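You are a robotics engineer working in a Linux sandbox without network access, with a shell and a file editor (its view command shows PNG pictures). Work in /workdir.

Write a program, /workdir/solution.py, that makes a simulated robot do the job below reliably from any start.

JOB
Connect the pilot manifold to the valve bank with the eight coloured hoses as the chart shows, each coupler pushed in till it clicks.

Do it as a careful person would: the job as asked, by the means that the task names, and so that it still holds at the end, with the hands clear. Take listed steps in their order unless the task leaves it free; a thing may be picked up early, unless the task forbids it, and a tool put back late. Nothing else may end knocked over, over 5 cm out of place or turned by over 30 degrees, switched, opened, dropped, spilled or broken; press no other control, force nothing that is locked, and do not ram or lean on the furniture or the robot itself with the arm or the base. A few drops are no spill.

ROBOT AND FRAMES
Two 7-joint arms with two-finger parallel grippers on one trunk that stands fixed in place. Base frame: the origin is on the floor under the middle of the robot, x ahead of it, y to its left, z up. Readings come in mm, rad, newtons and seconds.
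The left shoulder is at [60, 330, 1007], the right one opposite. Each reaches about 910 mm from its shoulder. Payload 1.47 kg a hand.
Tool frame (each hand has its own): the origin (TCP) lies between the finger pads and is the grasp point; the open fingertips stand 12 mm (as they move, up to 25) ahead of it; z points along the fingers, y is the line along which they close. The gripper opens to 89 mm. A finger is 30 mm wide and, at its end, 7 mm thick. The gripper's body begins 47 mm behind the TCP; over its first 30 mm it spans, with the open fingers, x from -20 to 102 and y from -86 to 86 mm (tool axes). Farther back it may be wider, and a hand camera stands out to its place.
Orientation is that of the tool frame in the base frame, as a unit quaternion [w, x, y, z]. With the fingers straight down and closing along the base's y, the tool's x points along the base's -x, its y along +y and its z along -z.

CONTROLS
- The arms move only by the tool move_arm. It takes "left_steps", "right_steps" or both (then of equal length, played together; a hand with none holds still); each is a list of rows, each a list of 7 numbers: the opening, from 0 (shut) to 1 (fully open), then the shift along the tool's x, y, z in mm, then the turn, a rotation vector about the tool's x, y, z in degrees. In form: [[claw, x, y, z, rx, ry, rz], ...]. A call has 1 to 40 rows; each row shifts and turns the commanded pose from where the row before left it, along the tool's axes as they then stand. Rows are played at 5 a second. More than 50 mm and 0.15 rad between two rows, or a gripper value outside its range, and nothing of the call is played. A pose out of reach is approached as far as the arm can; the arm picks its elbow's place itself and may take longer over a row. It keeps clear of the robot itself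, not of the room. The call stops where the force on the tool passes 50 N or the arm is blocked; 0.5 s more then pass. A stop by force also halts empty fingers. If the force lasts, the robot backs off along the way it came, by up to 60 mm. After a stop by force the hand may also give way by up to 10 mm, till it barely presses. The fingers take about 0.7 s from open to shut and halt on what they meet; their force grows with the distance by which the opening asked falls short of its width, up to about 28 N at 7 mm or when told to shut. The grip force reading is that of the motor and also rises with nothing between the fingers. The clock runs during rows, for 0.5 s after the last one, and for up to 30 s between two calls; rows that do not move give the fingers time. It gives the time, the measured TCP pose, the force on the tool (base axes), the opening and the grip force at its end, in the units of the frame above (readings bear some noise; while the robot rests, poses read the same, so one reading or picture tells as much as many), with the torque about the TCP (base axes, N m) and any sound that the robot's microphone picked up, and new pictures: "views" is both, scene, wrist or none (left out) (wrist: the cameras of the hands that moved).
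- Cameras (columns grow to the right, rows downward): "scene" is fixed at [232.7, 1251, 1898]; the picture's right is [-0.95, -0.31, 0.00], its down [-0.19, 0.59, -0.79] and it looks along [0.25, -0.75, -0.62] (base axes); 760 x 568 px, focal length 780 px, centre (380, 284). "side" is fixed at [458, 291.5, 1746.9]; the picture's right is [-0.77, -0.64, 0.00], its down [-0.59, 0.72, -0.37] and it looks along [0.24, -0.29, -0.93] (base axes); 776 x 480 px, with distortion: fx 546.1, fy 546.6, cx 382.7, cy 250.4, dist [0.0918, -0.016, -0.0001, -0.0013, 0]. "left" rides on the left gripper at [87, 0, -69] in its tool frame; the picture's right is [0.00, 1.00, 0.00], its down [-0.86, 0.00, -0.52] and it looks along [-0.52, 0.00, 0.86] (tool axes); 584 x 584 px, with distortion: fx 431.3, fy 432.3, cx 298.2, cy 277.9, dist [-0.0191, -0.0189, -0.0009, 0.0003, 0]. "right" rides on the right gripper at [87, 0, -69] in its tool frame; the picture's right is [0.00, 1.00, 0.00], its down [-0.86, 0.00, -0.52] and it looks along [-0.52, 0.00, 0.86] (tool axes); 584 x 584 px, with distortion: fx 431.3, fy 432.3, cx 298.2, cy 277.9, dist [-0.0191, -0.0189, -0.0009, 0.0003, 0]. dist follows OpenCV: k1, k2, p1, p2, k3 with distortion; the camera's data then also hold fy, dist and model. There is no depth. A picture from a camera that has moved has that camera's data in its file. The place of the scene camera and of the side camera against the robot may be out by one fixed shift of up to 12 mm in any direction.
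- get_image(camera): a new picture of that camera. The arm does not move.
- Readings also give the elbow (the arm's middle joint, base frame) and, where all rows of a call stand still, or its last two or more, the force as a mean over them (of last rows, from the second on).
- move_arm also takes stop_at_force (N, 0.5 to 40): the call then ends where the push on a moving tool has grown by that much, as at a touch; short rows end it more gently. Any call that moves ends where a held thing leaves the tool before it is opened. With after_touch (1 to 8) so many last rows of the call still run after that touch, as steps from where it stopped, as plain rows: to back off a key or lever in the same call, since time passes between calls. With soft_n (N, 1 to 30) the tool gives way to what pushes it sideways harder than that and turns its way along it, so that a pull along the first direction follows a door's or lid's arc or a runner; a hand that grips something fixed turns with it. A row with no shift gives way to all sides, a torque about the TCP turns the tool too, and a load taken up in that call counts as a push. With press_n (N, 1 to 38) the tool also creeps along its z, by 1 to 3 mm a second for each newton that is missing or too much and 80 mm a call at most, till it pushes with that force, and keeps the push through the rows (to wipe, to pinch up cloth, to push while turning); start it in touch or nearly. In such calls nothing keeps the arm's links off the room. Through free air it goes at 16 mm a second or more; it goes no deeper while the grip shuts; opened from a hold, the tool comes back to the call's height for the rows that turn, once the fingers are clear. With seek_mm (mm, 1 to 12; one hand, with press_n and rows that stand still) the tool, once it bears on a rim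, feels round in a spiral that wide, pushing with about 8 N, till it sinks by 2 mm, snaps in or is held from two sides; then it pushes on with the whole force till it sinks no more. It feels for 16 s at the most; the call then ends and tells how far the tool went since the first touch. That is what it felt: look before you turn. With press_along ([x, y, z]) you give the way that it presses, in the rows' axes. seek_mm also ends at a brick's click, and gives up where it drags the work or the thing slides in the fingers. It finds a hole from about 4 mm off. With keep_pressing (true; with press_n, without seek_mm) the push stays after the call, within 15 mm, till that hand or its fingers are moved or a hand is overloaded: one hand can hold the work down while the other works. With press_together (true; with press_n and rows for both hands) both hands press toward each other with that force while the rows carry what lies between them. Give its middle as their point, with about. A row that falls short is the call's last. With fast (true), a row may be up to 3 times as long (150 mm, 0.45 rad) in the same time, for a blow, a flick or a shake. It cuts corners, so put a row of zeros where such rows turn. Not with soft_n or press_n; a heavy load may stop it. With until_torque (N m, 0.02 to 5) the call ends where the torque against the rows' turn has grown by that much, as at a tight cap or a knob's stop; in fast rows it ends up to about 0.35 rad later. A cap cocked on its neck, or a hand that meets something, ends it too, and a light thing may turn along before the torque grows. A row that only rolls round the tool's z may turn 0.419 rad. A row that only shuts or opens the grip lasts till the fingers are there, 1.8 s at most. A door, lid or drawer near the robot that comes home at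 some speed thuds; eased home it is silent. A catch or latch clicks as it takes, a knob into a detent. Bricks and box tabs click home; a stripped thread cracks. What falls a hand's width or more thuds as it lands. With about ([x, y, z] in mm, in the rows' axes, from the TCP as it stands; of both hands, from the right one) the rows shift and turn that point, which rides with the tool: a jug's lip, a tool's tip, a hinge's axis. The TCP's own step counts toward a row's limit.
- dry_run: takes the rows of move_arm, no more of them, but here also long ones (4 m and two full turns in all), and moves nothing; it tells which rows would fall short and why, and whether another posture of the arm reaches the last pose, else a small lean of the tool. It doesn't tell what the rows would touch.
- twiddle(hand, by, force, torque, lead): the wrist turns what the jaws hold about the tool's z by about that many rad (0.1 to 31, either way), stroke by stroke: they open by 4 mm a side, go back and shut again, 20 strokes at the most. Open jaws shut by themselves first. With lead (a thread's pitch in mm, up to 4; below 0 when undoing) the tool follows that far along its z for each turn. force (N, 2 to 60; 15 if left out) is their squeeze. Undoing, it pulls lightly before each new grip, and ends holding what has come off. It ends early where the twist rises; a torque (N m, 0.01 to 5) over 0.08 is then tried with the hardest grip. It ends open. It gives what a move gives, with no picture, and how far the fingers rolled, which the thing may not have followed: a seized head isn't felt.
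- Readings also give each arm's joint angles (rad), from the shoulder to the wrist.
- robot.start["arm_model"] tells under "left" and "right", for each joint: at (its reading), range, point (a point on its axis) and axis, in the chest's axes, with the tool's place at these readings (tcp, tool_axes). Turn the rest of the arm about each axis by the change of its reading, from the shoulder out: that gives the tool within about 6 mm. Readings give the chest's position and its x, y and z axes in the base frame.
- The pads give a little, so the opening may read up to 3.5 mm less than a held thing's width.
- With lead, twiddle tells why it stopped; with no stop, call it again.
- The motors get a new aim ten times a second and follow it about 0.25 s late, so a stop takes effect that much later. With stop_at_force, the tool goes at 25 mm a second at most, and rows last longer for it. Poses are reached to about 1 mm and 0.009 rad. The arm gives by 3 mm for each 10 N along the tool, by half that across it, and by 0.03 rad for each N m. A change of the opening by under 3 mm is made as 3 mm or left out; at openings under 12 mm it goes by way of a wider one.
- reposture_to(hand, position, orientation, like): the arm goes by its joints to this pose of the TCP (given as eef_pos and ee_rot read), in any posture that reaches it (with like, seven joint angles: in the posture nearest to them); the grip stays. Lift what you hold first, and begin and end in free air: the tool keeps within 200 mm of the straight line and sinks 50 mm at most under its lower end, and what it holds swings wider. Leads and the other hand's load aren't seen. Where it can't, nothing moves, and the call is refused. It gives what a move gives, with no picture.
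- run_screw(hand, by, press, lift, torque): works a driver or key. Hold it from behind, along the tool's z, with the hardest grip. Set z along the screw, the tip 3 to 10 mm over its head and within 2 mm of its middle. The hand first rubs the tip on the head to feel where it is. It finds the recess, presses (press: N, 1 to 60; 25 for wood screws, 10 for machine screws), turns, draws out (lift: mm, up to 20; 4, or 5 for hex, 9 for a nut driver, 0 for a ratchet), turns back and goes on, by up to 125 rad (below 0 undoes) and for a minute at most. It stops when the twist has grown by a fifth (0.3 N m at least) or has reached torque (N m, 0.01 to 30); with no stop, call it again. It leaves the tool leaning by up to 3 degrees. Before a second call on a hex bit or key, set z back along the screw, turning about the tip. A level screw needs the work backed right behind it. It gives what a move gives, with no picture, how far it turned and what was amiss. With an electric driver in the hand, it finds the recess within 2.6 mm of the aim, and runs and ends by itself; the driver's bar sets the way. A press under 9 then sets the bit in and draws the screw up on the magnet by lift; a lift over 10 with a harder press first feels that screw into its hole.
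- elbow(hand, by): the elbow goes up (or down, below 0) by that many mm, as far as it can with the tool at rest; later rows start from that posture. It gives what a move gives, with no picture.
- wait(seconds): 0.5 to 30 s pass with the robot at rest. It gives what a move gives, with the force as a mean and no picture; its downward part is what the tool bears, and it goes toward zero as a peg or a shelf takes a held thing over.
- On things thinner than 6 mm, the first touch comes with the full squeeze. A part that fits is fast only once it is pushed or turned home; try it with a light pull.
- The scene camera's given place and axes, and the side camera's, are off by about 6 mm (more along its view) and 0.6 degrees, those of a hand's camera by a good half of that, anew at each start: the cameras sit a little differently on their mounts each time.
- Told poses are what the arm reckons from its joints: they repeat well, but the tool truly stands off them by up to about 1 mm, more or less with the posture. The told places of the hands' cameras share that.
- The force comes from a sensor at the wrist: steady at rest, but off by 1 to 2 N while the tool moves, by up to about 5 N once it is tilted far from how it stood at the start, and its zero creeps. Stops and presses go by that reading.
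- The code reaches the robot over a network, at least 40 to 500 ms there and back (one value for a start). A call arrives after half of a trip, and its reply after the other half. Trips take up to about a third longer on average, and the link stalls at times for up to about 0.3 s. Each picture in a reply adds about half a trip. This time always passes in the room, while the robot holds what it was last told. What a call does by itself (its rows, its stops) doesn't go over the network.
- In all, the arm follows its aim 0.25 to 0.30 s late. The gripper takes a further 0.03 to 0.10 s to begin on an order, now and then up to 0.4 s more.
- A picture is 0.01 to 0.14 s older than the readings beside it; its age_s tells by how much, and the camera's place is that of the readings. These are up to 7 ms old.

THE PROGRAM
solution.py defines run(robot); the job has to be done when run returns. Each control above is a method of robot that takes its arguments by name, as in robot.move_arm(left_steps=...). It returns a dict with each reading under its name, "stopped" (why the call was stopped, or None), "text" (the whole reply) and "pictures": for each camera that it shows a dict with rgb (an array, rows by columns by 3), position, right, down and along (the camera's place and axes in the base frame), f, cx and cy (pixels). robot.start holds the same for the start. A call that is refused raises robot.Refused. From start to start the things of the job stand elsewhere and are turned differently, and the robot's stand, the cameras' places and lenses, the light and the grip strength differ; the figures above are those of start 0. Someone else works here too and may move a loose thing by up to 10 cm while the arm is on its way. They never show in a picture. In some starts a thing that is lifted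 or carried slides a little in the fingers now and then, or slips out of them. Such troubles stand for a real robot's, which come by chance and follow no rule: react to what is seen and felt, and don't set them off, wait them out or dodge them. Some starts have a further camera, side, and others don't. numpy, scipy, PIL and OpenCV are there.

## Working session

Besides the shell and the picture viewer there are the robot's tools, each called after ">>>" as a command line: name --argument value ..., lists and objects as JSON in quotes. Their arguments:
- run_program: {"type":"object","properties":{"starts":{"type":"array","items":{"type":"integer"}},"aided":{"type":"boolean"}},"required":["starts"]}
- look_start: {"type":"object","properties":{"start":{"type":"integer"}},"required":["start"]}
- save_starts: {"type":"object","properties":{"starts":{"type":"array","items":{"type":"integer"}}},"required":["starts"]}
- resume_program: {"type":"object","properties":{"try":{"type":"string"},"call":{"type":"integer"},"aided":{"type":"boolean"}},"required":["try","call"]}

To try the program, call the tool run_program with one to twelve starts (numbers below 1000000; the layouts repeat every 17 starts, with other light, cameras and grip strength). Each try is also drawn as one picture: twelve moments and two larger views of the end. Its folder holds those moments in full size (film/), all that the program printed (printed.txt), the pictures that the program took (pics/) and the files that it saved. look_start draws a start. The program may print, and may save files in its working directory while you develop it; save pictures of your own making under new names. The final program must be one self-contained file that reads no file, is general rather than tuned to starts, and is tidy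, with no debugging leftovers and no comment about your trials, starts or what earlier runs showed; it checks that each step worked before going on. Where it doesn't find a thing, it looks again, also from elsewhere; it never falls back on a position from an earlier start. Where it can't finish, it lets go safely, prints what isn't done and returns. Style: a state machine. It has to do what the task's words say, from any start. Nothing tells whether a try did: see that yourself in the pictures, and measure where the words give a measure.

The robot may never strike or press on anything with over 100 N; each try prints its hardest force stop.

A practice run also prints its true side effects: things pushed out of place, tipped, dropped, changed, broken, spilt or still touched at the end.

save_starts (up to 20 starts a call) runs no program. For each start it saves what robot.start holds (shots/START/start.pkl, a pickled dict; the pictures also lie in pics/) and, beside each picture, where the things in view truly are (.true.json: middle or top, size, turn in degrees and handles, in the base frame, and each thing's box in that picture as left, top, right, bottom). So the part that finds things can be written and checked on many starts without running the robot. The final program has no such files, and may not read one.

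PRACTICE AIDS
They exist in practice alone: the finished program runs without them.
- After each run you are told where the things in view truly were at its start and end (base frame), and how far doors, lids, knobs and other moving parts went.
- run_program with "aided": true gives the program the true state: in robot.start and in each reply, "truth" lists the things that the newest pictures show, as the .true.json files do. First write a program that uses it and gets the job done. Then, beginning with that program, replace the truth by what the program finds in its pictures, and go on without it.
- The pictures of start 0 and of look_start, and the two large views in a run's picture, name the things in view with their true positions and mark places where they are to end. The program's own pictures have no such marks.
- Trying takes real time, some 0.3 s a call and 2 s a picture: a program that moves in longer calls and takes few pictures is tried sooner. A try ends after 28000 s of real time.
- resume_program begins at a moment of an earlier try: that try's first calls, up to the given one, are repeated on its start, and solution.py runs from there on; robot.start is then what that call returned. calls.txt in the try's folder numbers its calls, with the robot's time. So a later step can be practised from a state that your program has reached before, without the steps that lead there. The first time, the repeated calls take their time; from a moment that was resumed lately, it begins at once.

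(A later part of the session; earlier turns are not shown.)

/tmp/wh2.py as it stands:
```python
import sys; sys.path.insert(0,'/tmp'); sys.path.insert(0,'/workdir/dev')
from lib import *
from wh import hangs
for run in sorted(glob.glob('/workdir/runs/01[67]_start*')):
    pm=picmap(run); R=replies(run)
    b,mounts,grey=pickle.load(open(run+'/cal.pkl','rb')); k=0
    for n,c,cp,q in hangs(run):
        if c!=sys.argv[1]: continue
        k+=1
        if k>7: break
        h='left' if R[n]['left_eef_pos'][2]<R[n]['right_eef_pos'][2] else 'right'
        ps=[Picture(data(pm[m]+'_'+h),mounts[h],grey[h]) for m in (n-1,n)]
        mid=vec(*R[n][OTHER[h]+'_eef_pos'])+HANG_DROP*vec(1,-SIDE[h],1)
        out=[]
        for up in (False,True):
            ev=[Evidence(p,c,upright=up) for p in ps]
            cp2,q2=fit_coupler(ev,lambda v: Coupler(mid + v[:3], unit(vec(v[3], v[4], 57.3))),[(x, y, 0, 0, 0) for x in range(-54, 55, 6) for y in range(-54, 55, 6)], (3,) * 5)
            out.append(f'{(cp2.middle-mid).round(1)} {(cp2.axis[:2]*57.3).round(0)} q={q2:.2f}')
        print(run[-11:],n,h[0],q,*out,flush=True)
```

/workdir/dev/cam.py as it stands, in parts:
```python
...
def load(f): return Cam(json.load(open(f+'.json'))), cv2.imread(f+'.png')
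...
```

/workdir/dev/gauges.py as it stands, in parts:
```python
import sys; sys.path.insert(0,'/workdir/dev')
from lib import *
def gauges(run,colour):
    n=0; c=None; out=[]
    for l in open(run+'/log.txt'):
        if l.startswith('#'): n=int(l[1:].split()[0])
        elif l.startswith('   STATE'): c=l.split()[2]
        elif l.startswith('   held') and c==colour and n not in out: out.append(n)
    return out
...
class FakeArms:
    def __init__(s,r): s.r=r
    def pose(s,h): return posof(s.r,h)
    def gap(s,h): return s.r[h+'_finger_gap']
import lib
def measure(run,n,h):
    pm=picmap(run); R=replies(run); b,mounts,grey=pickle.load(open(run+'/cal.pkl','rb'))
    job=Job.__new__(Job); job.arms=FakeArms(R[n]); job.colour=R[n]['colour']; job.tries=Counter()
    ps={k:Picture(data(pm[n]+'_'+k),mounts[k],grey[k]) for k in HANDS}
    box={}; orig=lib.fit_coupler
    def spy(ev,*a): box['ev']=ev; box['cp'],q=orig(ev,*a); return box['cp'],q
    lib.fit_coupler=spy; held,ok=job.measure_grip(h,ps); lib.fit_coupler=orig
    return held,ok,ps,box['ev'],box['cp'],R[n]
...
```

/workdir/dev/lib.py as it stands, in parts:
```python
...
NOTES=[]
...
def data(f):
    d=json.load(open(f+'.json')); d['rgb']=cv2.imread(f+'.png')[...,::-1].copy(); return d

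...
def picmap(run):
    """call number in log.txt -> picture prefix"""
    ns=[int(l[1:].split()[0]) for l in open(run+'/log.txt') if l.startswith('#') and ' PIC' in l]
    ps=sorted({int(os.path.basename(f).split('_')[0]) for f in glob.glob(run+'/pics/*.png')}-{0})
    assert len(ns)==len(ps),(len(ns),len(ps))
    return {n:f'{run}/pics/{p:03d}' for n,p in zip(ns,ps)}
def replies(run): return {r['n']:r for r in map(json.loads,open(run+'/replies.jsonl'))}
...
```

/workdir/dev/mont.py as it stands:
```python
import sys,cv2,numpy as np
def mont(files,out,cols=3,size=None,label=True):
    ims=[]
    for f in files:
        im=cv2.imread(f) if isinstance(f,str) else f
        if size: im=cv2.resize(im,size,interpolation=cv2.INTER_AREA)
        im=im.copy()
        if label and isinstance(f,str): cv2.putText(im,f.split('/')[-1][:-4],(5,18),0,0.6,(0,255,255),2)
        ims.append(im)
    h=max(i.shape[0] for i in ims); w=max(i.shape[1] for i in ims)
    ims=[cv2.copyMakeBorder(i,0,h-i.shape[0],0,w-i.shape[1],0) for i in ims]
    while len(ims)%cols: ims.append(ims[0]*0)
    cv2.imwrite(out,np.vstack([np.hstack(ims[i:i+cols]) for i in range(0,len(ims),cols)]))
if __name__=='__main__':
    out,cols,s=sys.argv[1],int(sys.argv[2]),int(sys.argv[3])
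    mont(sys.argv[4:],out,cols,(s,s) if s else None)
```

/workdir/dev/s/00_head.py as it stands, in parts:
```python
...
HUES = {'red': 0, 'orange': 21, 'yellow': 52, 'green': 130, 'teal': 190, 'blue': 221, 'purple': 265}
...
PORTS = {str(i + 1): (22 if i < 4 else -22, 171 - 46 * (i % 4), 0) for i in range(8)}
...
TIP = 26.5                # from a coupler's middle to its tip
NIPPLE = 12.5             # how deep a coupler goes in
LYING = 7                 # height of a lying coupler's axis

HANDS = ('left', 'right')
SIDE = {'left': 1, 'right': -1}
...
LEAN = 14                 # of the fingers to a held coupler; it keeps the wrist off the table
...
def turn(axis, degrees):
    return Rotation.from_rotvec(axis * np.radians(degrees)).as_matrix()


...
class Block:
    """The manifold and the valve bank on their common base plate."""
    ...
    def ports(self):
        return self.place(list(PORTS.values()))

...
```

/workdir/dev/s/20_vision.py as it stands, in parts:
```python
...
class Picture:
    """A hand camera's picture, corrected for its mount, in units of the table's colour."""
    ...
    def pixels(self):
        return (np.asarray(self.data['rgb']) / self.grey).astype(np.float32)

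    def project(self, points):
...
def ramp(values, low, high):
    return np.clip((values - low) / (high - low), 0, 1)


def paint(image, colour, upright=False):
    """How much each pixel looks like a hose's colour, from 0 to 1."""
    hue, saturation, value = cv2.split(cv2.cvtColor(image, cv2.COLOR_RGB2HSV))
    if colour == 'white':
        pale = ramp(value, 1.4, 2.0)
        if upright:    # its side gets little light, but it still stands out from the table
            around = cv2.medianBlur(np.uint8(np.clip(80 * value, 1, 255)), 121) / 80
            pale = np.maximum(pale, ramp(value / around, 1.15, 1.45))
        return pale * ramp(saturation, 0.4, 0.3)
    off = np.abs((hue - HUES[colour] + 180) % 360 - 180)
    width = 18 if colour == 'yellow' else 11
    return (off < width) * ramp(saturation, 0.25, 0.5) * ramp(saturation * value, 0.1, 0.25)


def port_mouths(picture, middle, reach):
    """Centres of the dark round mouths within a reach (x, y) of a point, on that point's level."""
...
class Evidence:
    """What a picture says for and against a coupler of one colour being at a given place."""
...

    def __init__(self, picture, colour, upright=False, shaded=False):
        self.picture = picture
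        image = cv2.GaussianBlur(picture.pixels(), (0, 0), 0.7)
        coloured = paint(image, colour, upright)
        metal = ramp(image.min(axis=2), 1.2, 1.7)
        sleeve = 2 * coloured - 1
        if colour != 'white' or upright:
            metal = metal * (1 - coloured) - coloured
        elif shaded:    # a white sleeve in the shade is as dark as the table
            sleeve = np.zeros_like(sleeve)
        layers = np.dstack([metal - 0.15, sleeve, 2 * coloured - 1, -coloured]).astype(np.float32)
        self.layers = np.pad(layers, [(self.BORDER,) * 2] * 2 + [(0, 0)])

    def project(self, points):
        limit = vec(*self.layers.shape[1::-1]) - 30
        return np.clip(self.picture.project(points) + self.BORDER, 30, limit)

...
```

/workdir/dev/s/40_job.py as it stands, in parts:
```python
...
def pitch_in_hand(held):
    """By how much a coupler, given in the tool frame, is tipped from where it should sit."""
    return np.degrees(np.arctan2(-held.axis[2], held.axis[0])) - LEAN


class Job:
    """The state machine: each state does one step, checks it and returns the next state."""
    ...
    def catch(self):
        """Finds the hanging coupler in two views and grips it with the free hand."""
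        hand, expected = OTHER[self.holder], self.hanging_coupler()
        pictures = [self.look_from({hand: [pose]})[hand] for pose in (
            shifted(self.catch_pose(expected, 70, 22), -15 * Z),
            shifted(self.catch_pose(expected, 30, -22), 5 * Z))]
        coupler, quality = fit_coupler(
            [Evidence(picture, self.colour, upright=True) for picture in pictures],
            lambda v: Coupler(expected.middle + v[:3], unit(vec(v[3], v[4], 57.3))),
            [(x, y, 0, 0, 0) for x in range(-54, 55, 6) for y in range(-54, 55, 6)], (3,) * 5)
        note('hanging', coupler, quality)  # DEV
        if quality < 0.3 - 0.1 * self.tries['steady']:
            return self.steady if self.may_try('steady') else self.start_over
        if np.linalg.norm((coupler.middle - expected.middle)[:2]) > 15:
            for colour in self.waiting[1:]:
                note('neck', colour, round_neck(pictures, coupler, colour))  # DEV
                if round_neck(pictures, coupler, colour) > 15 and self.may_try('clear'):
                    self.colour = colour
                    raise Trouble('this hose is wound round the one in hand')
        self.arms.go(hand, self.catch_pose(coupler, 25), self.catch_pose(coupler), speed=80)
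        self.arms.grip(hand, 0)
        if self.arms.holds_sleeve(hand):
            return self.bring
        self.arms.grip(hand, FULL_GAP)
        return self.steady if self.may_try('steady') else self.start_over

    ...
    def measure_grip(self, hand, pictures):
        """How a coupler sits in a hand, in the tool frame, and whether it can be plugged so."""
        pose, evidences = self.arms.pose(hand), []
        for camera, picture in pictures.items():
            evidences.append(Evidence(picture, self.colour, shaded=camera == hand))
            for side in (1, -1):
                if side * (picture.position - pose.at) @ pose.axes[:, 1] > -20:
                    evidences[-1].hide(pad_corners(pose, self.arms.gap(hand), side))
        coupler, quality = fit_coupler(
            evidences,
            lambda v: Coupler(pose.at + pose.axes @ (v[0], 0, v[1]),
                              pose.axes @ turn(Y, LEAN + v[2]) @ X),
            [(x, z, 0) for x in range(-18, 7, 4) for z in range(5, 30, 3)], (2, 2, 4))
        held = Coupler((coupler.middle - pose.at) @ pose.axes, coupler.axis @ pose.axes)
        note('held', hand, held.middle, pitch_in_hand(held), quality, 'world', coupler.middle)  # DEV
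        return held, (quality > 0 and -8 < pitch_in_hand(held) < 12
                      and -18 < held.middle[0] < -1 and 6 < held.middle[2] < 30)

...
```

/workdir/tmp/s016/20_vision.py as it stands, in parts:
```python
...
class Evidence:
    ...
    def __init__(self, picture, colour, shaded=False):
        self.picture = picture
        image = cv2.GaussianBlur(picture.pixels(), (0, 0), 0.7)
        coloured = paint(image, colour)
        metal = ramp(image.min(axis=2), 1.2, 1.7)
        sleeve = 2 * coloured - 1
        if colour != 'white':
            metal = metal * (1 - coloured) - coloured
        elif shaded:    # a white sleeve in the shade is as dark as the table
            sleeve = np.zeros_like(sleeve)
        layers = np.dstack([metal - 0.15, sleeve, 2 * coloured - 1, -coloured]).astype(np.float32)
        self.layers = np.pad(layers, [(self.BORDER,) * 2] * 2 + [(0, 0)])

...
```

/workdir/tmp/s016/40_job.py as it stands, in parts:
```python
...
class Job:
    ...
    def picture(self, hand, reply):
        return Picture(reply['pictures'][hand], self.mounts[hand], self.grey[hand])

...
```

View /tmp/m.png

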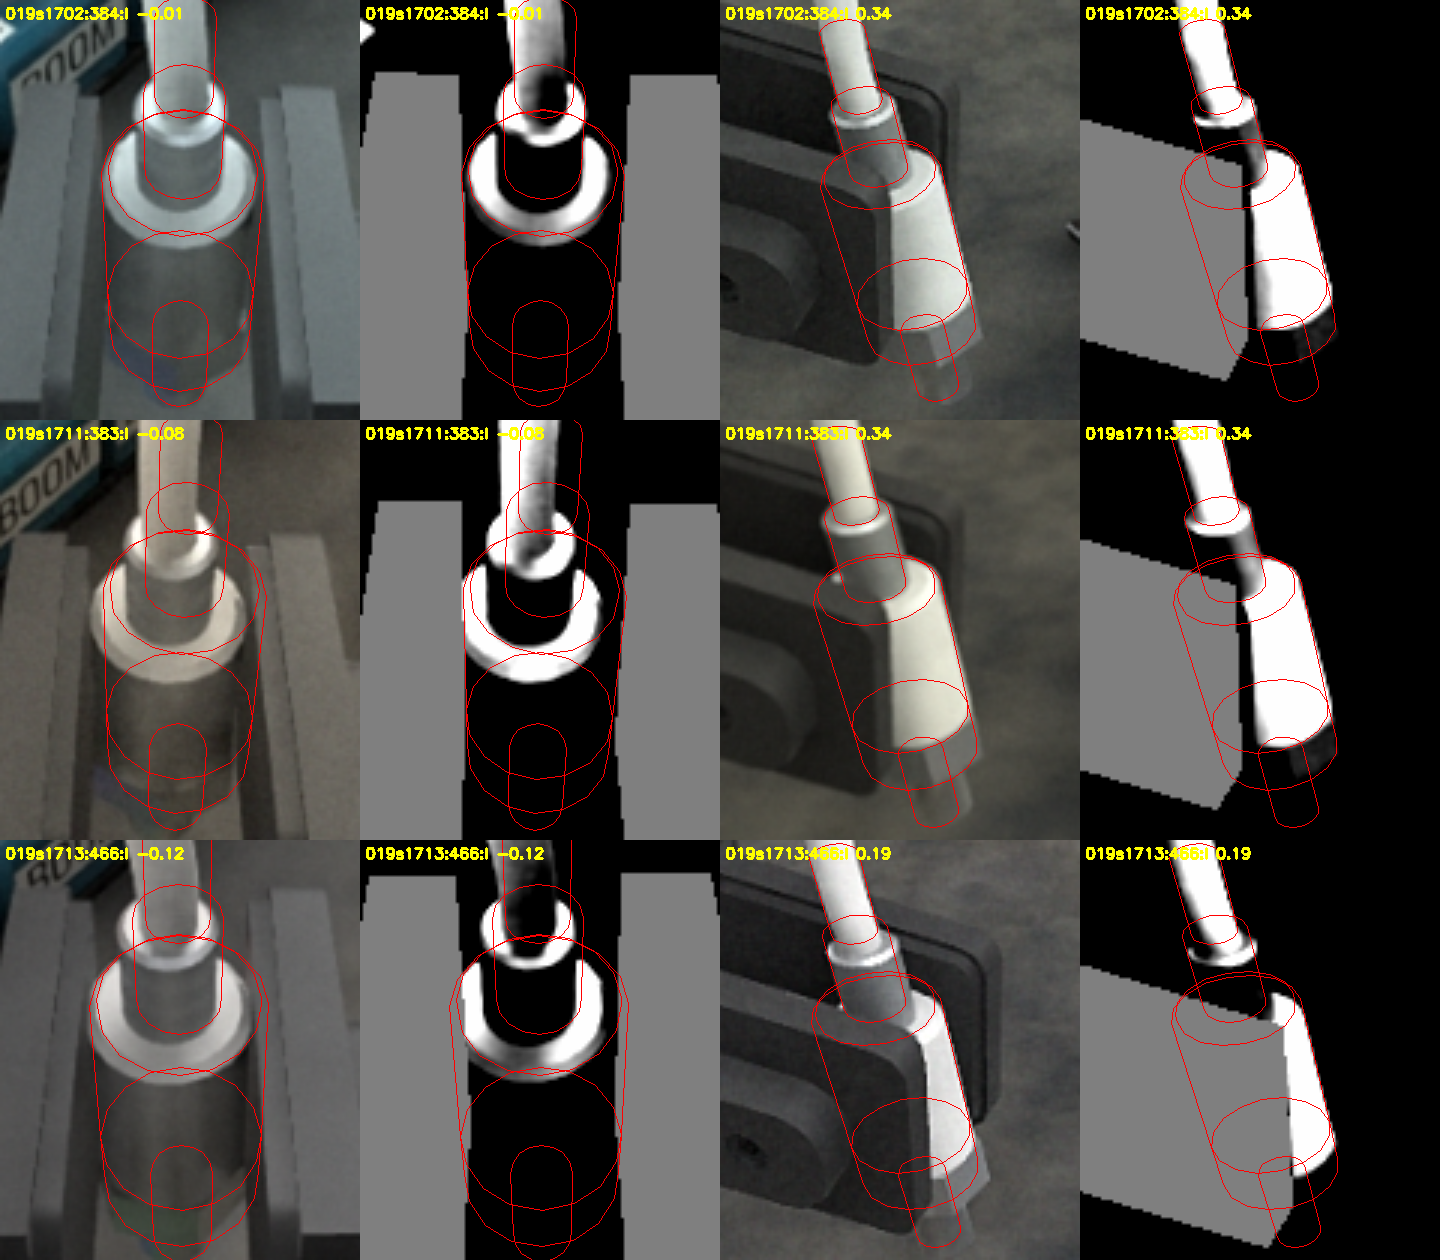

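```bash
cd /workdir && python3 - <<'E'
p='dev/s/20_vision.py'; s=open(p).read()
s=s.replace("ramp(value / around, 1.15, 1.45))","ramp(value / around, 1.12, 1.32))")
s=s.replace('''        if colour != 'white' or upright:
            metal = metal * (1 - coloured) - coloured
        elif shaded:    # a white sleeve in the shade is as dark as the table
''','''        if colour != 'white':
            metal = metal * (1 - coloured) - coloured
        elif upright:    # the metal mirrors the table, except at its rims
            metal = 0.5 - coloured
        if colour == 'white' and shaded:    # a white sleeve in the shade is as dark as the table
''')
open(p,'w').write(s)
p='dev/s/40_job.py'; s=open(p).read()
s=s.replace("Evidence(picture, self.colour, shaded=camera == hand)","Evidence(picture, self.colour, upright=True, shaded=camera == hand)")
open(p,'w').write(s)
E
python3 dev/gauges.py white '01[79]' 1;  python3 dev/gauges.py 019s1702:384:l 019s1711:383:l 019s1713:466:l
```

```text
017_start0 692  | l (-10.3,21.5,p2.1) own 0.26 other 0.19 ok | r (-6.1,22.2,p2.2) own 0.13 other 0.38 ok
017_start15 965  | l (-10.0,20.7,p0.1) own 0.34 other 0.17 ok | r (-3.7,26.1,p-4.1) own 0.06 other 0.46 ok
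017_start5 623  | l (-6.4,23.4,p0.4) own 0.30 other 0.28 ok | r (-6.7,23.6,p-0.9) own 0.06 other 0.32 ok
017_start8 583  | l (-8.3,20.9,p0.9) own 0.28 other 0.22 ok | r (-7.1,24.2,p0.3) own 0.15 other 0.43 ok
019_start1702 384  | l (-8.7,25.4,p1.2) own 0.27 other 0.31 ok | r (-5.8,21.9,p3.8) own 0.17 other 0.34 ok
019_start1704 392  | l (-8.1,23.2,p-1.0) own 0.23 other 0.26 ok | r (-5.4,23.0,p3.4) own 0.21 other 0.34 ok
019_start1706 438  | l (-9.5,22.3,p2.1) own 0.28 other 0.19 ok | r (-3.1,23.7,p4.8) own 0.16 other 0.33 ok
019_start1707 388  | l (-8.9,22.6,p2.4) own 0.27 other 0.20 ok | r (-5.9,24.1,p3.0) own 0.17 other 0.39 ok
019_start1709 390  | l (-8.3,24.4,p2.1) own 0.30 other 0.32 ok | r (-6.4,25.5,p7.0) own 0.12 other 0.32 ok
019_start1710 391  | l (-8.3,25.4,p1.9) own 0.30 other 0.28 ok | r (-6.0,23.7,p1.6) own 0.15 other 0.33 ok
019_start1711 383  | l (-10.5,26.4,p0.1) own 0.13 other 0.27 ok | r (-4.5,19.0,p3.1) own 0.18 other 0.24 ok
019_start1713 466  | l (-7.6,21.6,p3.3) own 0.22 other 0.17 ok | r (-1.7,20.9,p1.7) own 0.21 other 0.30 ok
```

View /tmp/m.png

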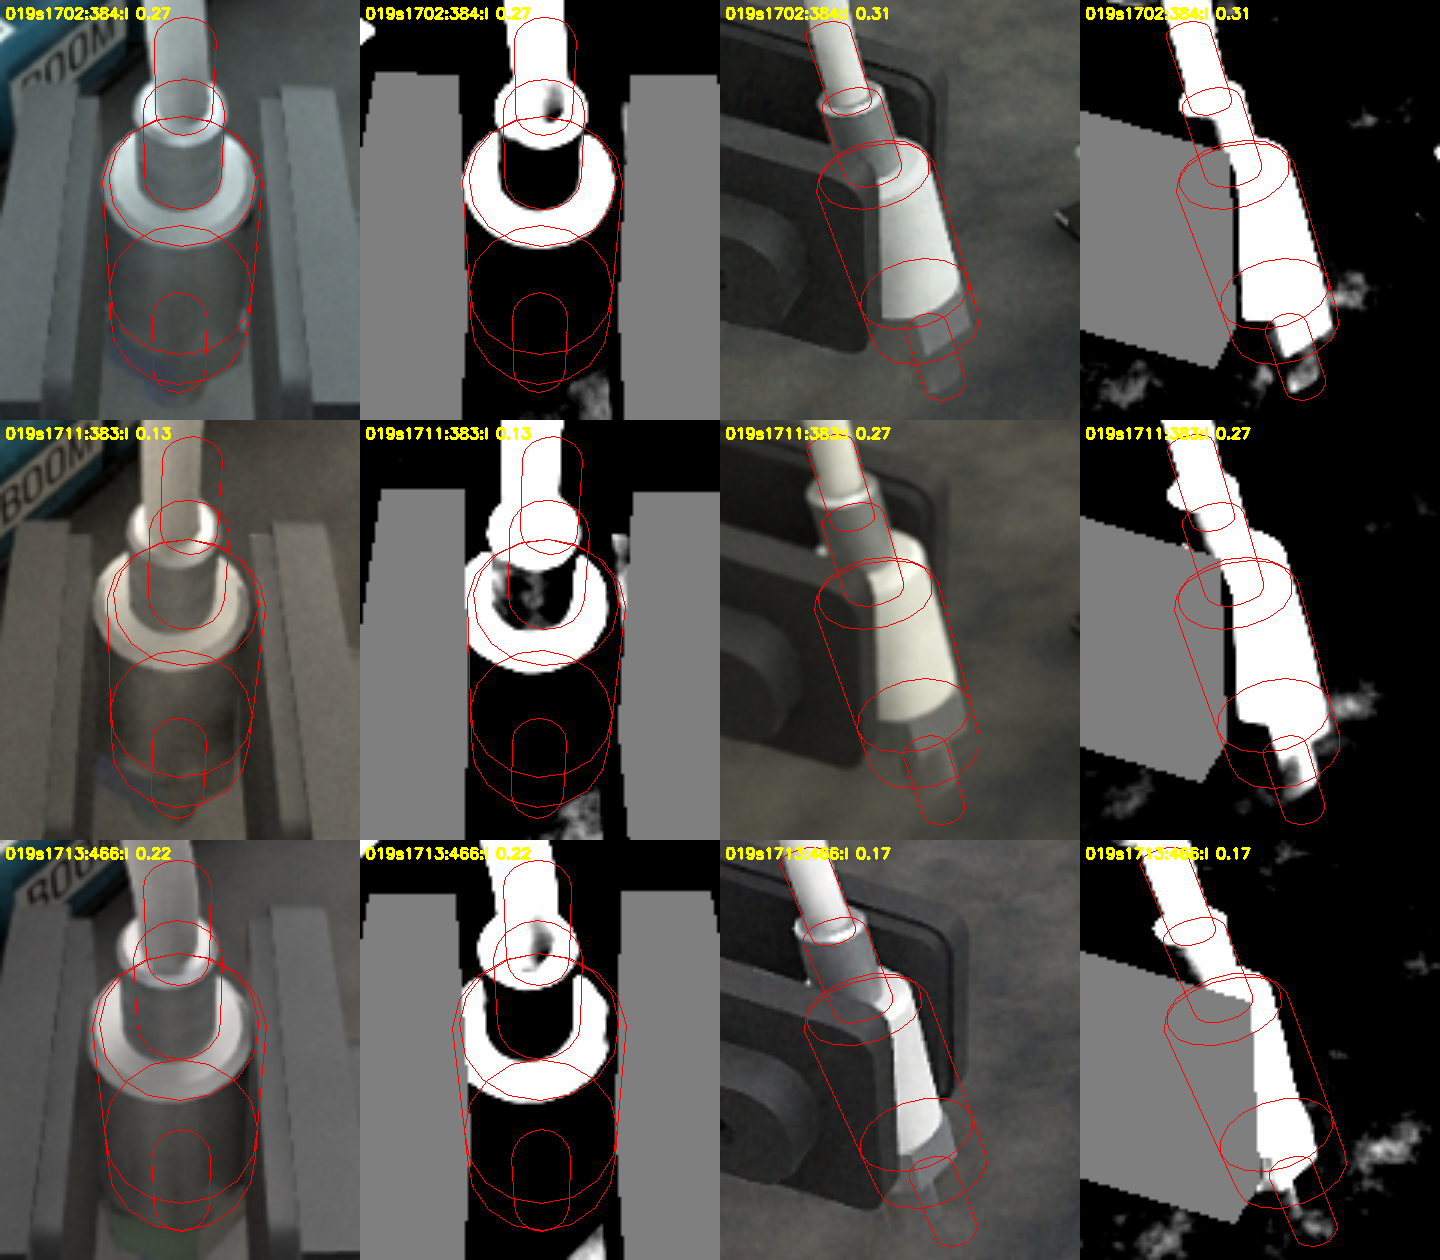

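```bash
cd /workdir && python3 - <<'E'
p='dev/s/20_vision.py'; s=open(p).read()
s=s.replace("def paint(image, colour, upright=False):","def paint(image, colour, light=BRIGHT):")
s=s.replace("        if upright:    # its side gets little light, but it still stands out from the table\n","        if light != BRIGHT:    # grey as it then looks, it still stands out from its surroundings\n")
s=s.replace("def __init__(self, picture, colour, upright=False, shaded=False):","def __init__(self, picture, colour, light=BRIGHT):")
s=s.replace("paint(image, colour, upright)","paint(image, colour, light)")
s=s.replace('''        elif upright:    # the metal mirrors the table, except at its rims
            metal = 0.5 - coloured
        if colour == 'white' and shaded:    # a white sleeve in the shade is as dark as the table
            sleeve = np.zeros_like(sleeve)
''','''        elif light != BRIGHT:    # the metal is as dark as the table, and in the shade the sleeve too
            metal, sleeve = 0.5 - coloured, sleeve * (light != SHADED)
''')
open(p,'w').write(s)
p='dev/s/00_head.py'; s=open(p).read()
s=s.replace("LYING = 7                 # height of a lying coupler's axis\n","LYING = 7                 # height of a lying coupler's axis\nBRIGHT, DIM, SHADED = range(3)    # the light on the side of a coupler that a camera sees\n")
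open(p,'w').write(s)
p='dev/s/40_job.py'; s=open(p).read()
s=s.replace("Evidence(picture, self.colour, upright=True, shaded=camera == hand)","Evidence(picture, self.colour, SHADED if camera == hand else BRIGHT)")
s=s.replace("Evidence(picture, self.colour, upright=True)","Evidence(picture, self.colour, DIM)")
open(p,'w').write(s)
E
python3 dev/gauges.py white '01[79]' 1;  python3 dev/gauges.py 019s1709:390:r 019s1711:383:l 019s1713:466:l
```

```text
017_start0 692  | l (-8.5,19.7,p0.5) own 0.24 other 0.23 ok | r (-5.0,21.5,p1.3) own 0.12 other 0.29 ok
017_start15 965  | l (-8.1,18.2,p-2.9) own 0.31 other 0.10 ok | r (-17.3,-5.1,p-30.6) own 0.10 other -0.10 NO
017_start5 623  | l (-5.1,21.9,p-1.2) own 0.29 other 0.33 ok | r (-2.3,22.8,p-0.3) own 0.05 other 0.16 ok
017_start8 583  | l (-6.7,18.5,p-2.4) own 0.24 other 0.26 ok | r (-6.1,23.5,p-0.4) own 0.14 other 0.29 ok
019_start1702 384  | l (-7.9,23.9,p-1.4) own 0.24 other 0.32 ok | r (-4.5,20.7,p2.4) own 0.16 other 0.20 ok
019_start1704 392  | l (-6.9,21.4,p-3.4) own 0.22 other 0.35 ok | r (-4.6,21.9,p2.0) own 0.19 other 0.27 ok
019_start1706 438  | l (-7.2,19.3,p-1.2) own 0.25 other 0.25 ok | r (-2.3,23.5,p5.3) own 0.17 other 0.27 ok
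019_start1707 388  | l (-6.9,20.1,p-1.0) own 0.22 other 0.20 ok | r (-4.8,22.6,p0.8) own 0.14 other 0.40 ok
019_start1709 390  | l (-6.8,22.5,p-0.9) own 0.28 other 0.35 ok | r (-4.0,21.8,p1.9) own 0.05 other 0.34 ok
019_start1710 391  | l (-7.1,22.6,p-2.2) own 0.26 other 0.32 ok | r (-5.7,23.5,p1.0) own 0.14 other 0.24 ok
019_start1711 383  | l (-7.1,24.2,p-2.2) own 0.06 other 0.31 ok | r (-3.7,17.5,p0.8) own 0.15 other 0.16 ok
019_start1713 466  | l (-5.8,17.3,p-3.4) own 0.16 other 0.18 ok | r (-1.4,20.5,p0.5) own 0.19 other 0.05 ok
```

View /tmp/m.png

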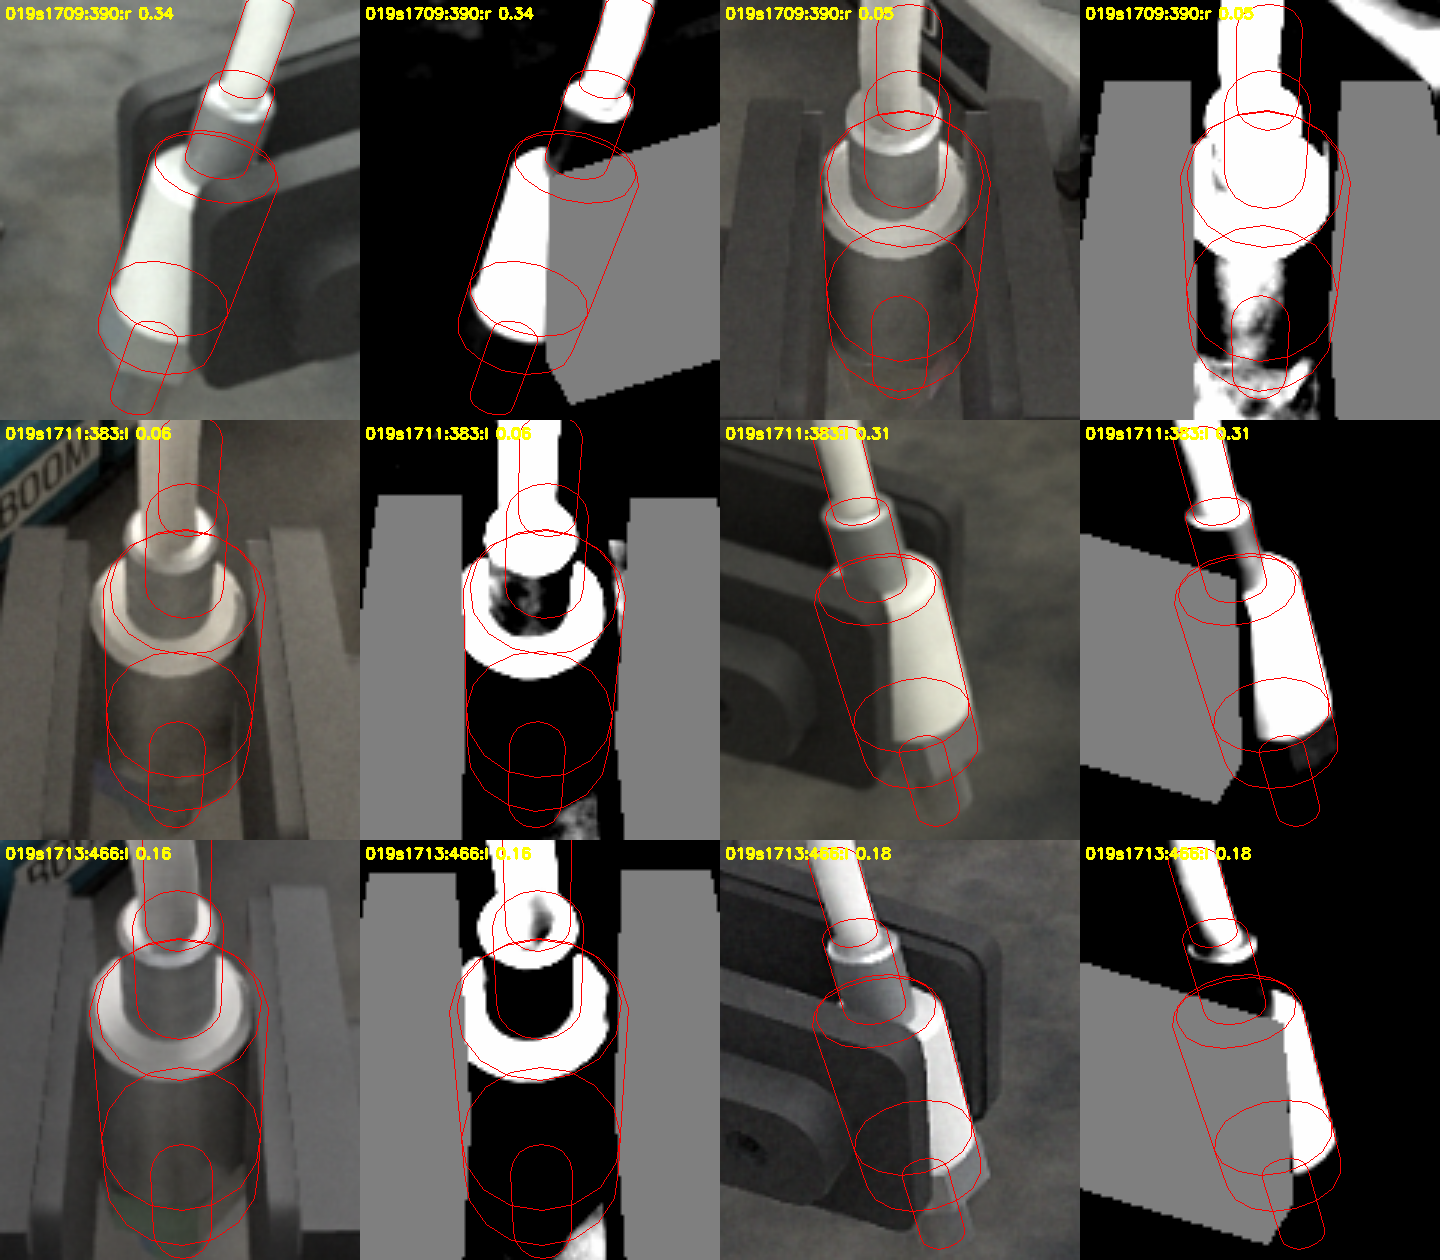

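```bash
cd /workdir && cat > /tmp/gv.py <<'E'
import sys; sys.path.insert(0,'/workdir/dev')
from lib import *
import lib
from gauges import gauges,FakeArms
from multiprocessing import Pool
Base=lib.Evidence
def make(variant,strip):
    class Ev(Base):
        def __init__(s,picture,colour,light=BRIGHT):
            s.picture=picture
            image=cv2.GaussianBlur(picture.pixels(),(0,0),0.7)
            hue,sat,val=cv2.split(cv2.cvtColor(image,cv2.COLOR_RGB2HSV))
            grey=ramp(sat,.4,.3)
            if strip: grey=np.maximum(grey,np.abs((hue-HUES[colour]+180)%360-180)<20)
            kind,a,b,m=variant
            if kind=='dog':
                L=np.log(val+0.1); c=ramp(L-cv2.GaussianBlur(L,(0,0),a),-b,b)*grey
                fr=np.zeros_like(c); metal=m*(1-2*c)
            elif kind=='max':
                hi=cv2.GaussianBlur(ndimage.maximum_filter(cv2.blur(val*grey,(3,3)),a),(0,0),5); c=ramp(val/np.maximum(hi,1.7),b-.12,b+.12)*grey
                fr=-c; metal=m*(1-2*c)
            elif kind=='abs':
                c=ramp(val,a,b)*grey; fr=-c; metal=m*(1-2*c)
            sl=(2*c-1)*(light!=SHADED)
            s.layers=np.pad(np.dstack([metal,sl,2*c-1,fr]).astype(np.float32),[(300,300)]*2+[(0,0)])
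    return Ev
V=[('abs',1.3,1.9,0),('abs',1.3,1.9,.4),('dog',5,.2,0),('dog',5,.2,.4),('dog',10,.3,.3),('max',41,.68,0),('max',41,.68,.4),('max',41,.6,.3)]
if len(sys.argv)>1: V=eval(sys.argv[1])
def one(job):
    run,colour,n=job; pm=picmap(run); R=replies(run); b,mounts,grey=pickle.load(open(run+'/cal.pkl','rb'))
    j=Job.__new__(Job); j.arms=FakeArms(R[n]); j.colour=colour; j.tries=Counter()
    ps={k:Picture(data(pm[n]+'_'+k),mounts[k],grey[k]) for k in HANDS}; out=[]
    for h in HANDS:
        if not 12.5<R[n][h+'_finger_gap']<18.5: continue
        row=[]
        for v in [None]+V:
            lib.Evidence=Base if v is None else make(v,colour!='white')
            held,ok=j.measure_grip(h,ps); tip=held.middle-TIP*held.axis
            row.append([*(turn(Y,-LEAN)@tip)[[0,2]],pitch_in_hand(held),NOTES[-1][4]])
        out.append((run[14:],colour,h,np.array(row)))
    return out
jobs=[(run,c,gauges(run,c)[0]) for run in sorted(glob.glob('/workdir/runs/01[79]_start*')) for c in ('yellow','white')]
res=sum(Pool(2).map(one,jobs),[]); pickle.dump((V,res),open('/tmp/gv.pkl','wb'))
Yl=np.array([r[3] for r in res if r[1]=='yellow']); W=np.array([r[3] for r in res if r[1]=='white']); med=np.median(W,axis=1)
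for i,v in enumerate(V):
    d=(Yl[:,i+1]-Yl[:,0])[:,:3]; e=(W[:,i+1]-med)[:,:3]
    print(v,'yellow bias',np.median(d,0),'max',np.abs(d).max(0),'| white vs median',np.median(e,0),np.abs(e).max(0),'q',np.percentile(W[:,i+1,3],[0,50]))
E
time python3 /tmp/gv.py
```

```text
('abs', 1.3, 1.9, 0) yellow bias [-0.84 -0.64 -0.56] max [1.77 1.47 1.44] | white vs median [ 0.08 -0.16 -0.23] [0.53 0.67 0.94] q [-0.08  0.15]
('abs', 1.3, 1.9, 0.4) yellow bias [-1.01 -0.7  -0.74] max [1.9  1.71 2.04] | white vs median [-0.11  0.01  0.  ] [0.49 0.52 0.87] q [-0.    0.21]
('dog', 5, 0.2, 0) yellow bias [-0.86 -0.6  -0.18] max [1.86 1.35 1.09] | white vs median [-0.03  0.    0.07] [3.09 0.68 1.15] q [0.05 0.16]
('dog', 5, 0.2, 0.4) yellow bias [-0.92 -0.34  0.12] max [2.03 3.5  5.93] | white vs median [-0.22  0.22  0.37] [1.   1.51 2.5 ] q [0.03 0.17]
('dog', 10, 0.3, 0.3) yellow bias [-0.92 -0.3   0.11] max [3.14 1.94 2.03] | white vs median [-0.23  0.53  0.72] [3.57 1.59 1.76] q [0.13 0.24]
('max', 41, 0.68, 0) yellow bias [-0.71 -1.23 -1.36] max [1.37 2.93 3.44] | white vs median [ 0.12 -0.63 -1.01] [0.94 3.1  4.76] q [-0.19  0.  ]
('max', 41, 0.68, 0.4) yellow bias [-0.81 -1.41 -1.71] max [25.6  42.07 58.62] | white vs median [ 0.01 -0.59 -0.83] [0.65 3.08 4.93] q [-0.1   0.08]
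('max', 41, 0.6, 0.3) yellow bias [-0.88 -0.59 -0.69] max [1.6  2.41 3.25] | white vs median [0.   0.06 0.03] [0.56 1.51 1.54] q [-0.1   0.12]
real	1m12.104s
user	2m16.073s
sys	0m4.877s
```

```bash
cd /workdir && python3 - <<'E'
s=open('/tmp/gv.py').read()
s=s.replace("            sl=(2*c-1)","""            elif kind=='mix':
                L=np.log(val+0.1); c0=ramp(val,a,b)*grey; c=(c0+ramp(L-cv2.GaussianBlur(L,(0,0),5),-.2,.2)*grey)/2; fr=-c0; metal=m*(1-2*c)
            sl=(2*c-1)""")
open('/tmp/gv.py','w').write(s)
E
python3 /tmp/gv.py "[('abs',1.3,1.9,.4),('abs',1.4,2.0,.4),('abs',1.2,1.9,.3),('abs',1.1,2.0,.3),('dog',5,.2,0),('mix',1.4,2.0,.3),('mix',1.3,1.9,.3)]"
sed -i 's/for up in (False,True):/for up in (DIM,):/; s/Evidence(p,c,upright=up)/Evidence(p,c,up)/; s/01\[67\]_start/01[79]_start/; s/if k>7/if k>3/' /tmp/wh2.py; python3 /tmp/wh2.py white | cut -c1-140
```

```text
('abs', 1.3, 1.9, 0.4) yellow bias [-1.01 -0.7  -0.74] max [1.9  1.71 2.04] | white vs median [-0.01 -0.03 -0.07] [0.17 0.42 0.55] q [-0.    0.21]
('abs', 1.4, 2.0, 0.4) yellow bias [-0.9  -0.8  -0.87] max [1.64 1.88 2.55] | white vs median [-0.01 -0.31 -0.5 ] [0.21 0.63 1.16] q [-0.05  0.17]
('abs', 1.2, 1.9, 0.3) yellow bias [-0.99 -0.6  -0.54] max [2.05 1.84 2.58] | white vs median [-0.    0.05  0.01] [0.19 0.89 0.92] q [0.01 0.2 ]
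('abs', 1.1, 2.0, 0.3) yellow bias [-0.96 -0.6  -0.41] max [1.83 1.5  1.95] | white vs median [-0.    0.01 -0.04] [0.23 1.1  1.5 ] q [0.   0.19]
('dog', 5, 0.2, 0) yellow bias [-0.86 -0.6  -0.18] max [1.86 1.35 1.09] | white vs median [ 0.01 -0.01  0.13] [2.71 1.08 0.99] q [0.05 0.16]
('mix', 1.4, 2.0, 0.3) yellow bias [-0.86 -0.64 -0.33] max [1.54 1.56 1.55] | white vs median [-0.    0.    0.02] [0.81 0.41 0.61] q [-0.05  0.15]
('mix', 1.3, 1.9, 0.3) yellow bias [-0.91 -0.52 -0.13] max [1.48 1.49 1.59] | white vs median [-0.03  0.04  0.07] [0.37 1.13 1.32] q [-0.03  0.17]
/017_start0 685 l 0.44 [-1.6 -6.6  1.2] [1. 1.] q=0.62
/017_start0 712 r 0.52 [-7.6  4.6  3. ] [-3.  0.] q=0.54
/017_start0 731 r 0.53 [-5.5  4.5  2.6] [-4. -1.] q=0.57
017_start15 841 l -0.01 [-1.7 -1.7 -0. ] [-1.  1.] q=0.63
017_start15 847 l 0.24 [-1.  -1.5 -0.6] [-2.  1.] q=0.64
017_start15 853 l 0.28 [-1.8 -2.7 -0.6] [-2.  2.] q=0.65
/017_start5 616 r 0.39 [-3.3 -0.3  7.5] [ 1. -1.] q=0.58
/017_start5 643 r 0.46 [-2.1  3.9  2.5] [4. 1.] q=0.61
/017_start5 682 r 0.35 [-5.4  7.6  1.1] [3. 1.] q=0.62
/017_start8 576 l 0.49 [-0.5 -1.7 -0.6] [ 0. -0.] q=0.59
/017_start8 603 r 0.41 [-0.1  6.6 -0.5] [-1.  3.] q=0.58
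9_start1702 377 r 0.44 [0.5 2.  2.5] [-1.  2.] q=0.57
9_start1702 396 l 0.37 [-3.9  0.2  2. ] [-2.  0.] q=0.64
9_start1702 415 l 0.35 [-5.8  0.5  3. ] [-1. -1.] q=0.59
9_start1704 385 l 0.42 [-2.3 -0.8  0.2] [-3.  2.] q=0.57
9_start1706 431 l 0.41 [-0.6 -0.3 -2.3] [-1.  1.] q=0.56
9_start1707 381 l 0.43 [-1.9 -3.6 -0.9] [-1.  1.] q=0.61
9_start1709 383 r 0.48 [-1.3  1.5  2.8] [0. 3.] q=0.56
9_start1710 378 l 0.15 [-0.6 -4.  -1.8] [ 2. -3.] q=0.40
9_start1710 384 l 0.4 [-1.5 -2.7 -0.4] [-2.  2.] q=0.55
9_start1711 376 r 0.47 [-2.5  2.4 -1.2] [3. 3.] q=0.56
9_start1711 395 l 0.37 [-6.8 -0.3  1.2] [-1.  3.] q=0.62
9_start1711 414 l 0.36 [-5.7 -1.   0.8] [-0.  2.] q=0.61
9_start1713 377 l 0.06 [-1.7  1.7 -1.8] [-2.  1.] q=0.41
9_start1713 383 l 0.06 [ 0.1  2.5 -2.7] [-0. -0.] q=0.39
9_start1713 389 l 0.08 [-2.5  0.6 -2.2] [ 0. -1.] q=0.38
```

```bash
cd /workdir && python3 - <<'E'
p='dev/s/20_vision.py'; s=open(p).read()
a=s.index("def paint("); b=s.index("    off = np.abs((hue")
s=s[:a]+'''def paint(image, colour, view=ON_TABLE):
    """How much each pixel looks like a hose's colour, from 0 to 1."""
    hue, saturation, value = cv2.split(cv2.cvtColor(image, cv2.COLOR_RGB2HSV))
    if colour == 'white':
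        pale = ramp(value, 1.4, 2.0) if view == ON_TABLE else ramp(value, 1.2, 1.9)
        if view == HANGING:    # its side gets little light, but it stands out from the table
            around = cv2.medianBlur(np.uint8(np.clip(80 * value, 1, 255)), 121) / 80
            pale = np.maximum(pale, ramp(value / around, 1.12, 1.32))
        return pale * ramp(saturation, 0.4, 0.3)
'''+s[b:]
a=s.index("    def __init__(self, picture, colour, light=BRIGHT):"); b=s.index("        layers = np.dstack")
s=s[:a]+'''    def __init__(self, picture, colour, view=ON_TABLE):
        self.picture = picture
        image = cv2.GaussianBlur(picture.pixels(), (0, 0), 0.7)
        coloured = paint(image, colour, view)
        metal = ramp(image.min(axis=2), 1.2, 1.7)
        sleeve = 2 * coloured - 1
        if colour != 'white':
            metal = metal * (1 - coloured) - coloured
        elif view != ON_TABLE:    # upright metal is as dark as the table, and so is a shaded sleeve
            metal, sleeve = 0.5 - 0.7 * coloured, sleeve * (view != IN_OWN_HAND)
'''+s[b:]
open(p,'w').write(s)
p='dev/s/00_head.py'; s=open(p).read()
s=s.replace("BRIGHT, DIM, SHADED = range(3)    # the light on the side of a coupler that a camera sees\n","ON_TABLE, HANGING, IN_OTHER_HAND, IN_OWN_HAND = range(4)    # how a hand's camera sees a coupler\n")
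open(p,'w').write(s)
p='dev/s/40_job.py'; s=open(p).read()
s=s.replace("            evidences.append(Evidence(picture, self.colour, SHADED if camera == hand else BRIGHT))","            view = IN_OWN_HAND if camera == hand else IN_OTHER_HAND\n            evidences.append(Evidence(picture, self.colour, view))")
s=s.replace("Evidence(picture, self.colour, DIM)","Evidence(picture, self.colour, HANGING)")
s=s.replace("(quality > 0 and -8","(quality > -0.15 and -8")
open(p,'w').write(s)
E
python3 dev/gauges.py white '01[679]' 1; sed -i 's/(DIM,)/(HANGING,)/; s/if k>3/if k>1/' /tmp/wh2.py; python3 /tmp/wh2.py white | cut -c1-140
```

```text
016_start0 553  | l (-6.3,28.1,p-1.9) own 0.25 other 0.43 ok | r (-5.9,14.4,p-1.1) own 0.16 other 0.16 ok
016_start1 423  | l (-6.1,23.0,p-1.2) own 0.28 other 0.38 ok | r (-4.7,13.2,p-6.7) own 0.27 other 0.11 ok
016_start3 428  | l (-8.3,14.8,p-5.1) own 0.11 other 0.17 ok | r (-6.1,23.0,p0.0) own 0.24 other 0.35 ok
016_start5 667  | l (-4.3,22.0,p-1.2) own 0.28 other 0.39 ok | r (-5.8,13.0,p-4.7) own 0.11 other 0.11 ok
016_start8 405  | l (-7.3,15.6,p-5.1) own 0.28 other 0.18 ok | r (-6.9,23.2,p-0.1) own 0.26 other 0.43 ok
017_start0 692  | l (-9.1,20.2,p0.9) own 0.24 other 0.24 ok | r (-6.9,21.6,p-0.2) own 0.13 other 0.38 ok
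017_start15 965  | l (-8.5,18.4,p-3.1) own 0.18 other 0.20 ok | r (-3.6,25.5,p-5.6) own 0.20 other 0.23 ok
017_start5 623  | l (-5.5,21.9,p-1.5) own 0.18 other 0.34 ok | r (-7.4,21.7,p-5.9) own 0.18 other 0.34 ok
017_start8 583  | l (-7.0,18.7,p-2.8) own 0.23 other 0.28 ok | r (-7.3,23.6,p-0.9) own 0.24 other 0.41 ok
019_start1702 384  | l (-8.1,24.1,p-1.3) own 0.13 other 0.37 ok | r (-5.6,21.1,p1.8) own 0.22 other 0.32 ok
019_start1704 392  | l (-7.3,21.6,p-3.6) own 0.20 other 0.37 ok | r (-6.0,22.0,p-0.3) own 0.23 other 0.34 ok
019_start1706 438  | l (-7.8,19.5,p-1.7) own 0.28 other 0.25 ok | r (-2.8,23.4,p1.5) own 0.20 other 0.30 ok
019_start1707 388  | l (-7.8,20.3,p-1.7) own 0.23 other 0.25 ok | r (-5.8,22.7,p0.5) own 0.21 other 0.44 ok
019_start1709 390  | l (-7.9,23.8,p0.4) own 0.29 other 0.37 ok | r (-6.0,21.8,p0.6) own 0.12 other 0.40 ok
019_start1710 391  | l (-7.1,22.8,p-1.9) own 0.27 other 0.37 ok | r (-6.4,23.2,p-0.7) own 0.16 other 0.32 ok
019_start1711 383  | l (-7.7,24.4,p-2.1) own 0.02 other 0.33 ok | r (-4.8,18.1,p-0.0) own 0.24 other 0.24 ok
019_start1713 466  | l (-6.4,17.6,p-4.0) own 0.01 other 0.26 ok | r (-2.0,20.2,p-0.7) own 0.25 other 0.25 ok
/017_start0 685 l 0.44 [-1.5 -6.6  1.4] [1. 2.] q=0.59
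017_start15 841 l -0.01 [-1.9 -1.6  0.1] [-1.  1.] q=0.62
/017_start5 616 r 0.39 [-3.5 -0.8  7.6] [3. 1.] q=0.58
/017_start8 576 l 0.49 [-0.5 -1.8 -0.6] [-0. -1.] q=0.61
9_start1702 377 r 0.44 [0.3 1.8 2.6] [-1.  2.] q=0.61
9_start1704 385 l 0.42 [-2.4 -0.5  0.4] [-2.  1.] q=0.53
9_start1706 431 l 0.41 [-0.6 -0.  -1.9] [-1.  1.] q=0.53
9_start1707 381 l 0.43 [-1.8 -3.7 -1. ] [-1.  1.] q=0.60
9_start1709 383 r 0.48 [-1.3  1.5  2.9] [0. 3.] q=0.60
9_start1710 378 l 0.15 [-0.6 -4.3 -1.5] [ 2. -3.] q=0.45
9_start1711 376 r 0.47 [-2.5  2.2 -1. ] [2. 1.] q=0.60
9_start1713 377 l 0.06 [-1.6  1.6 -1.7] [-2.  1.] q=0.42
```

```bash
cd /workdir && cat > /tmp/ins.py <<'E'
import sys; sys.path.insert(0,'/workdir/dev')
from lib import *
ims=[]
for run in sorted(glob.glob('/workdir/runs/01[79]_start*')):
    pm=picmap(run); n=max(pm); b,mounts,grey=pickle.load(open(run+'/cal.pkl','rb')); B=Block(*b)
    for h in HANDS:
        p=Picture(data(pm[n]+'_'+h),mounts[h],grey[h]); ms=port_mouths(p,B.middle,(60,220))
        out=[(list(PORTS)[np.argmin(np.linalg.norm(B.ports()-m,axis=1))],round(float(np.linalg.norm(B.ports()-m,axis=1).min()),1)) for m in ms]
        print(run[14:],h,out)
        if '1702' in run or '1711' in run:
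            im=p.data['rgb'][...,::-1].copy()
            for m in ms: cv2.circle(im,tuple(p.project(m).astype(int).tolist()),9,(0,0,255),1)
            u=p.project(B.middle).astype(int); ims.append(cv2.resize(cv2.copyMakeBorder(im,300,300,300,300,0)[u[1]+190:u[1]+370,u[0]+100:u[0]+500],None,fx=2,fy=2))
mont(ims,'/tmp/m.png',2)
E
python3 /tmp/ins.py | grep -v '\[\]'
```

```text
017_start15 left [('2', 0.4)]
017_start15 right [('STEER A', 0.7), ('SHAKER A', 0.7), ('BOOM A', 15.6), ('BOOM B', 24.7)]
019_start1702 left [('3', 3.2)]
019_start1706 right [('DRIVE A', 25.3)]
019_start1710 left [('2', 12.8)]
019_start1710 right [('DRIVE A', 26.4)]
019_start1711 left [('6', 1.5)]
019_start1711 right [('STEER A', 28.2), ('STEER A', 0.3)]
019_start1713 left [('6', 1.4)]
019_start1713 right [('STEER A', 1.3)]
```

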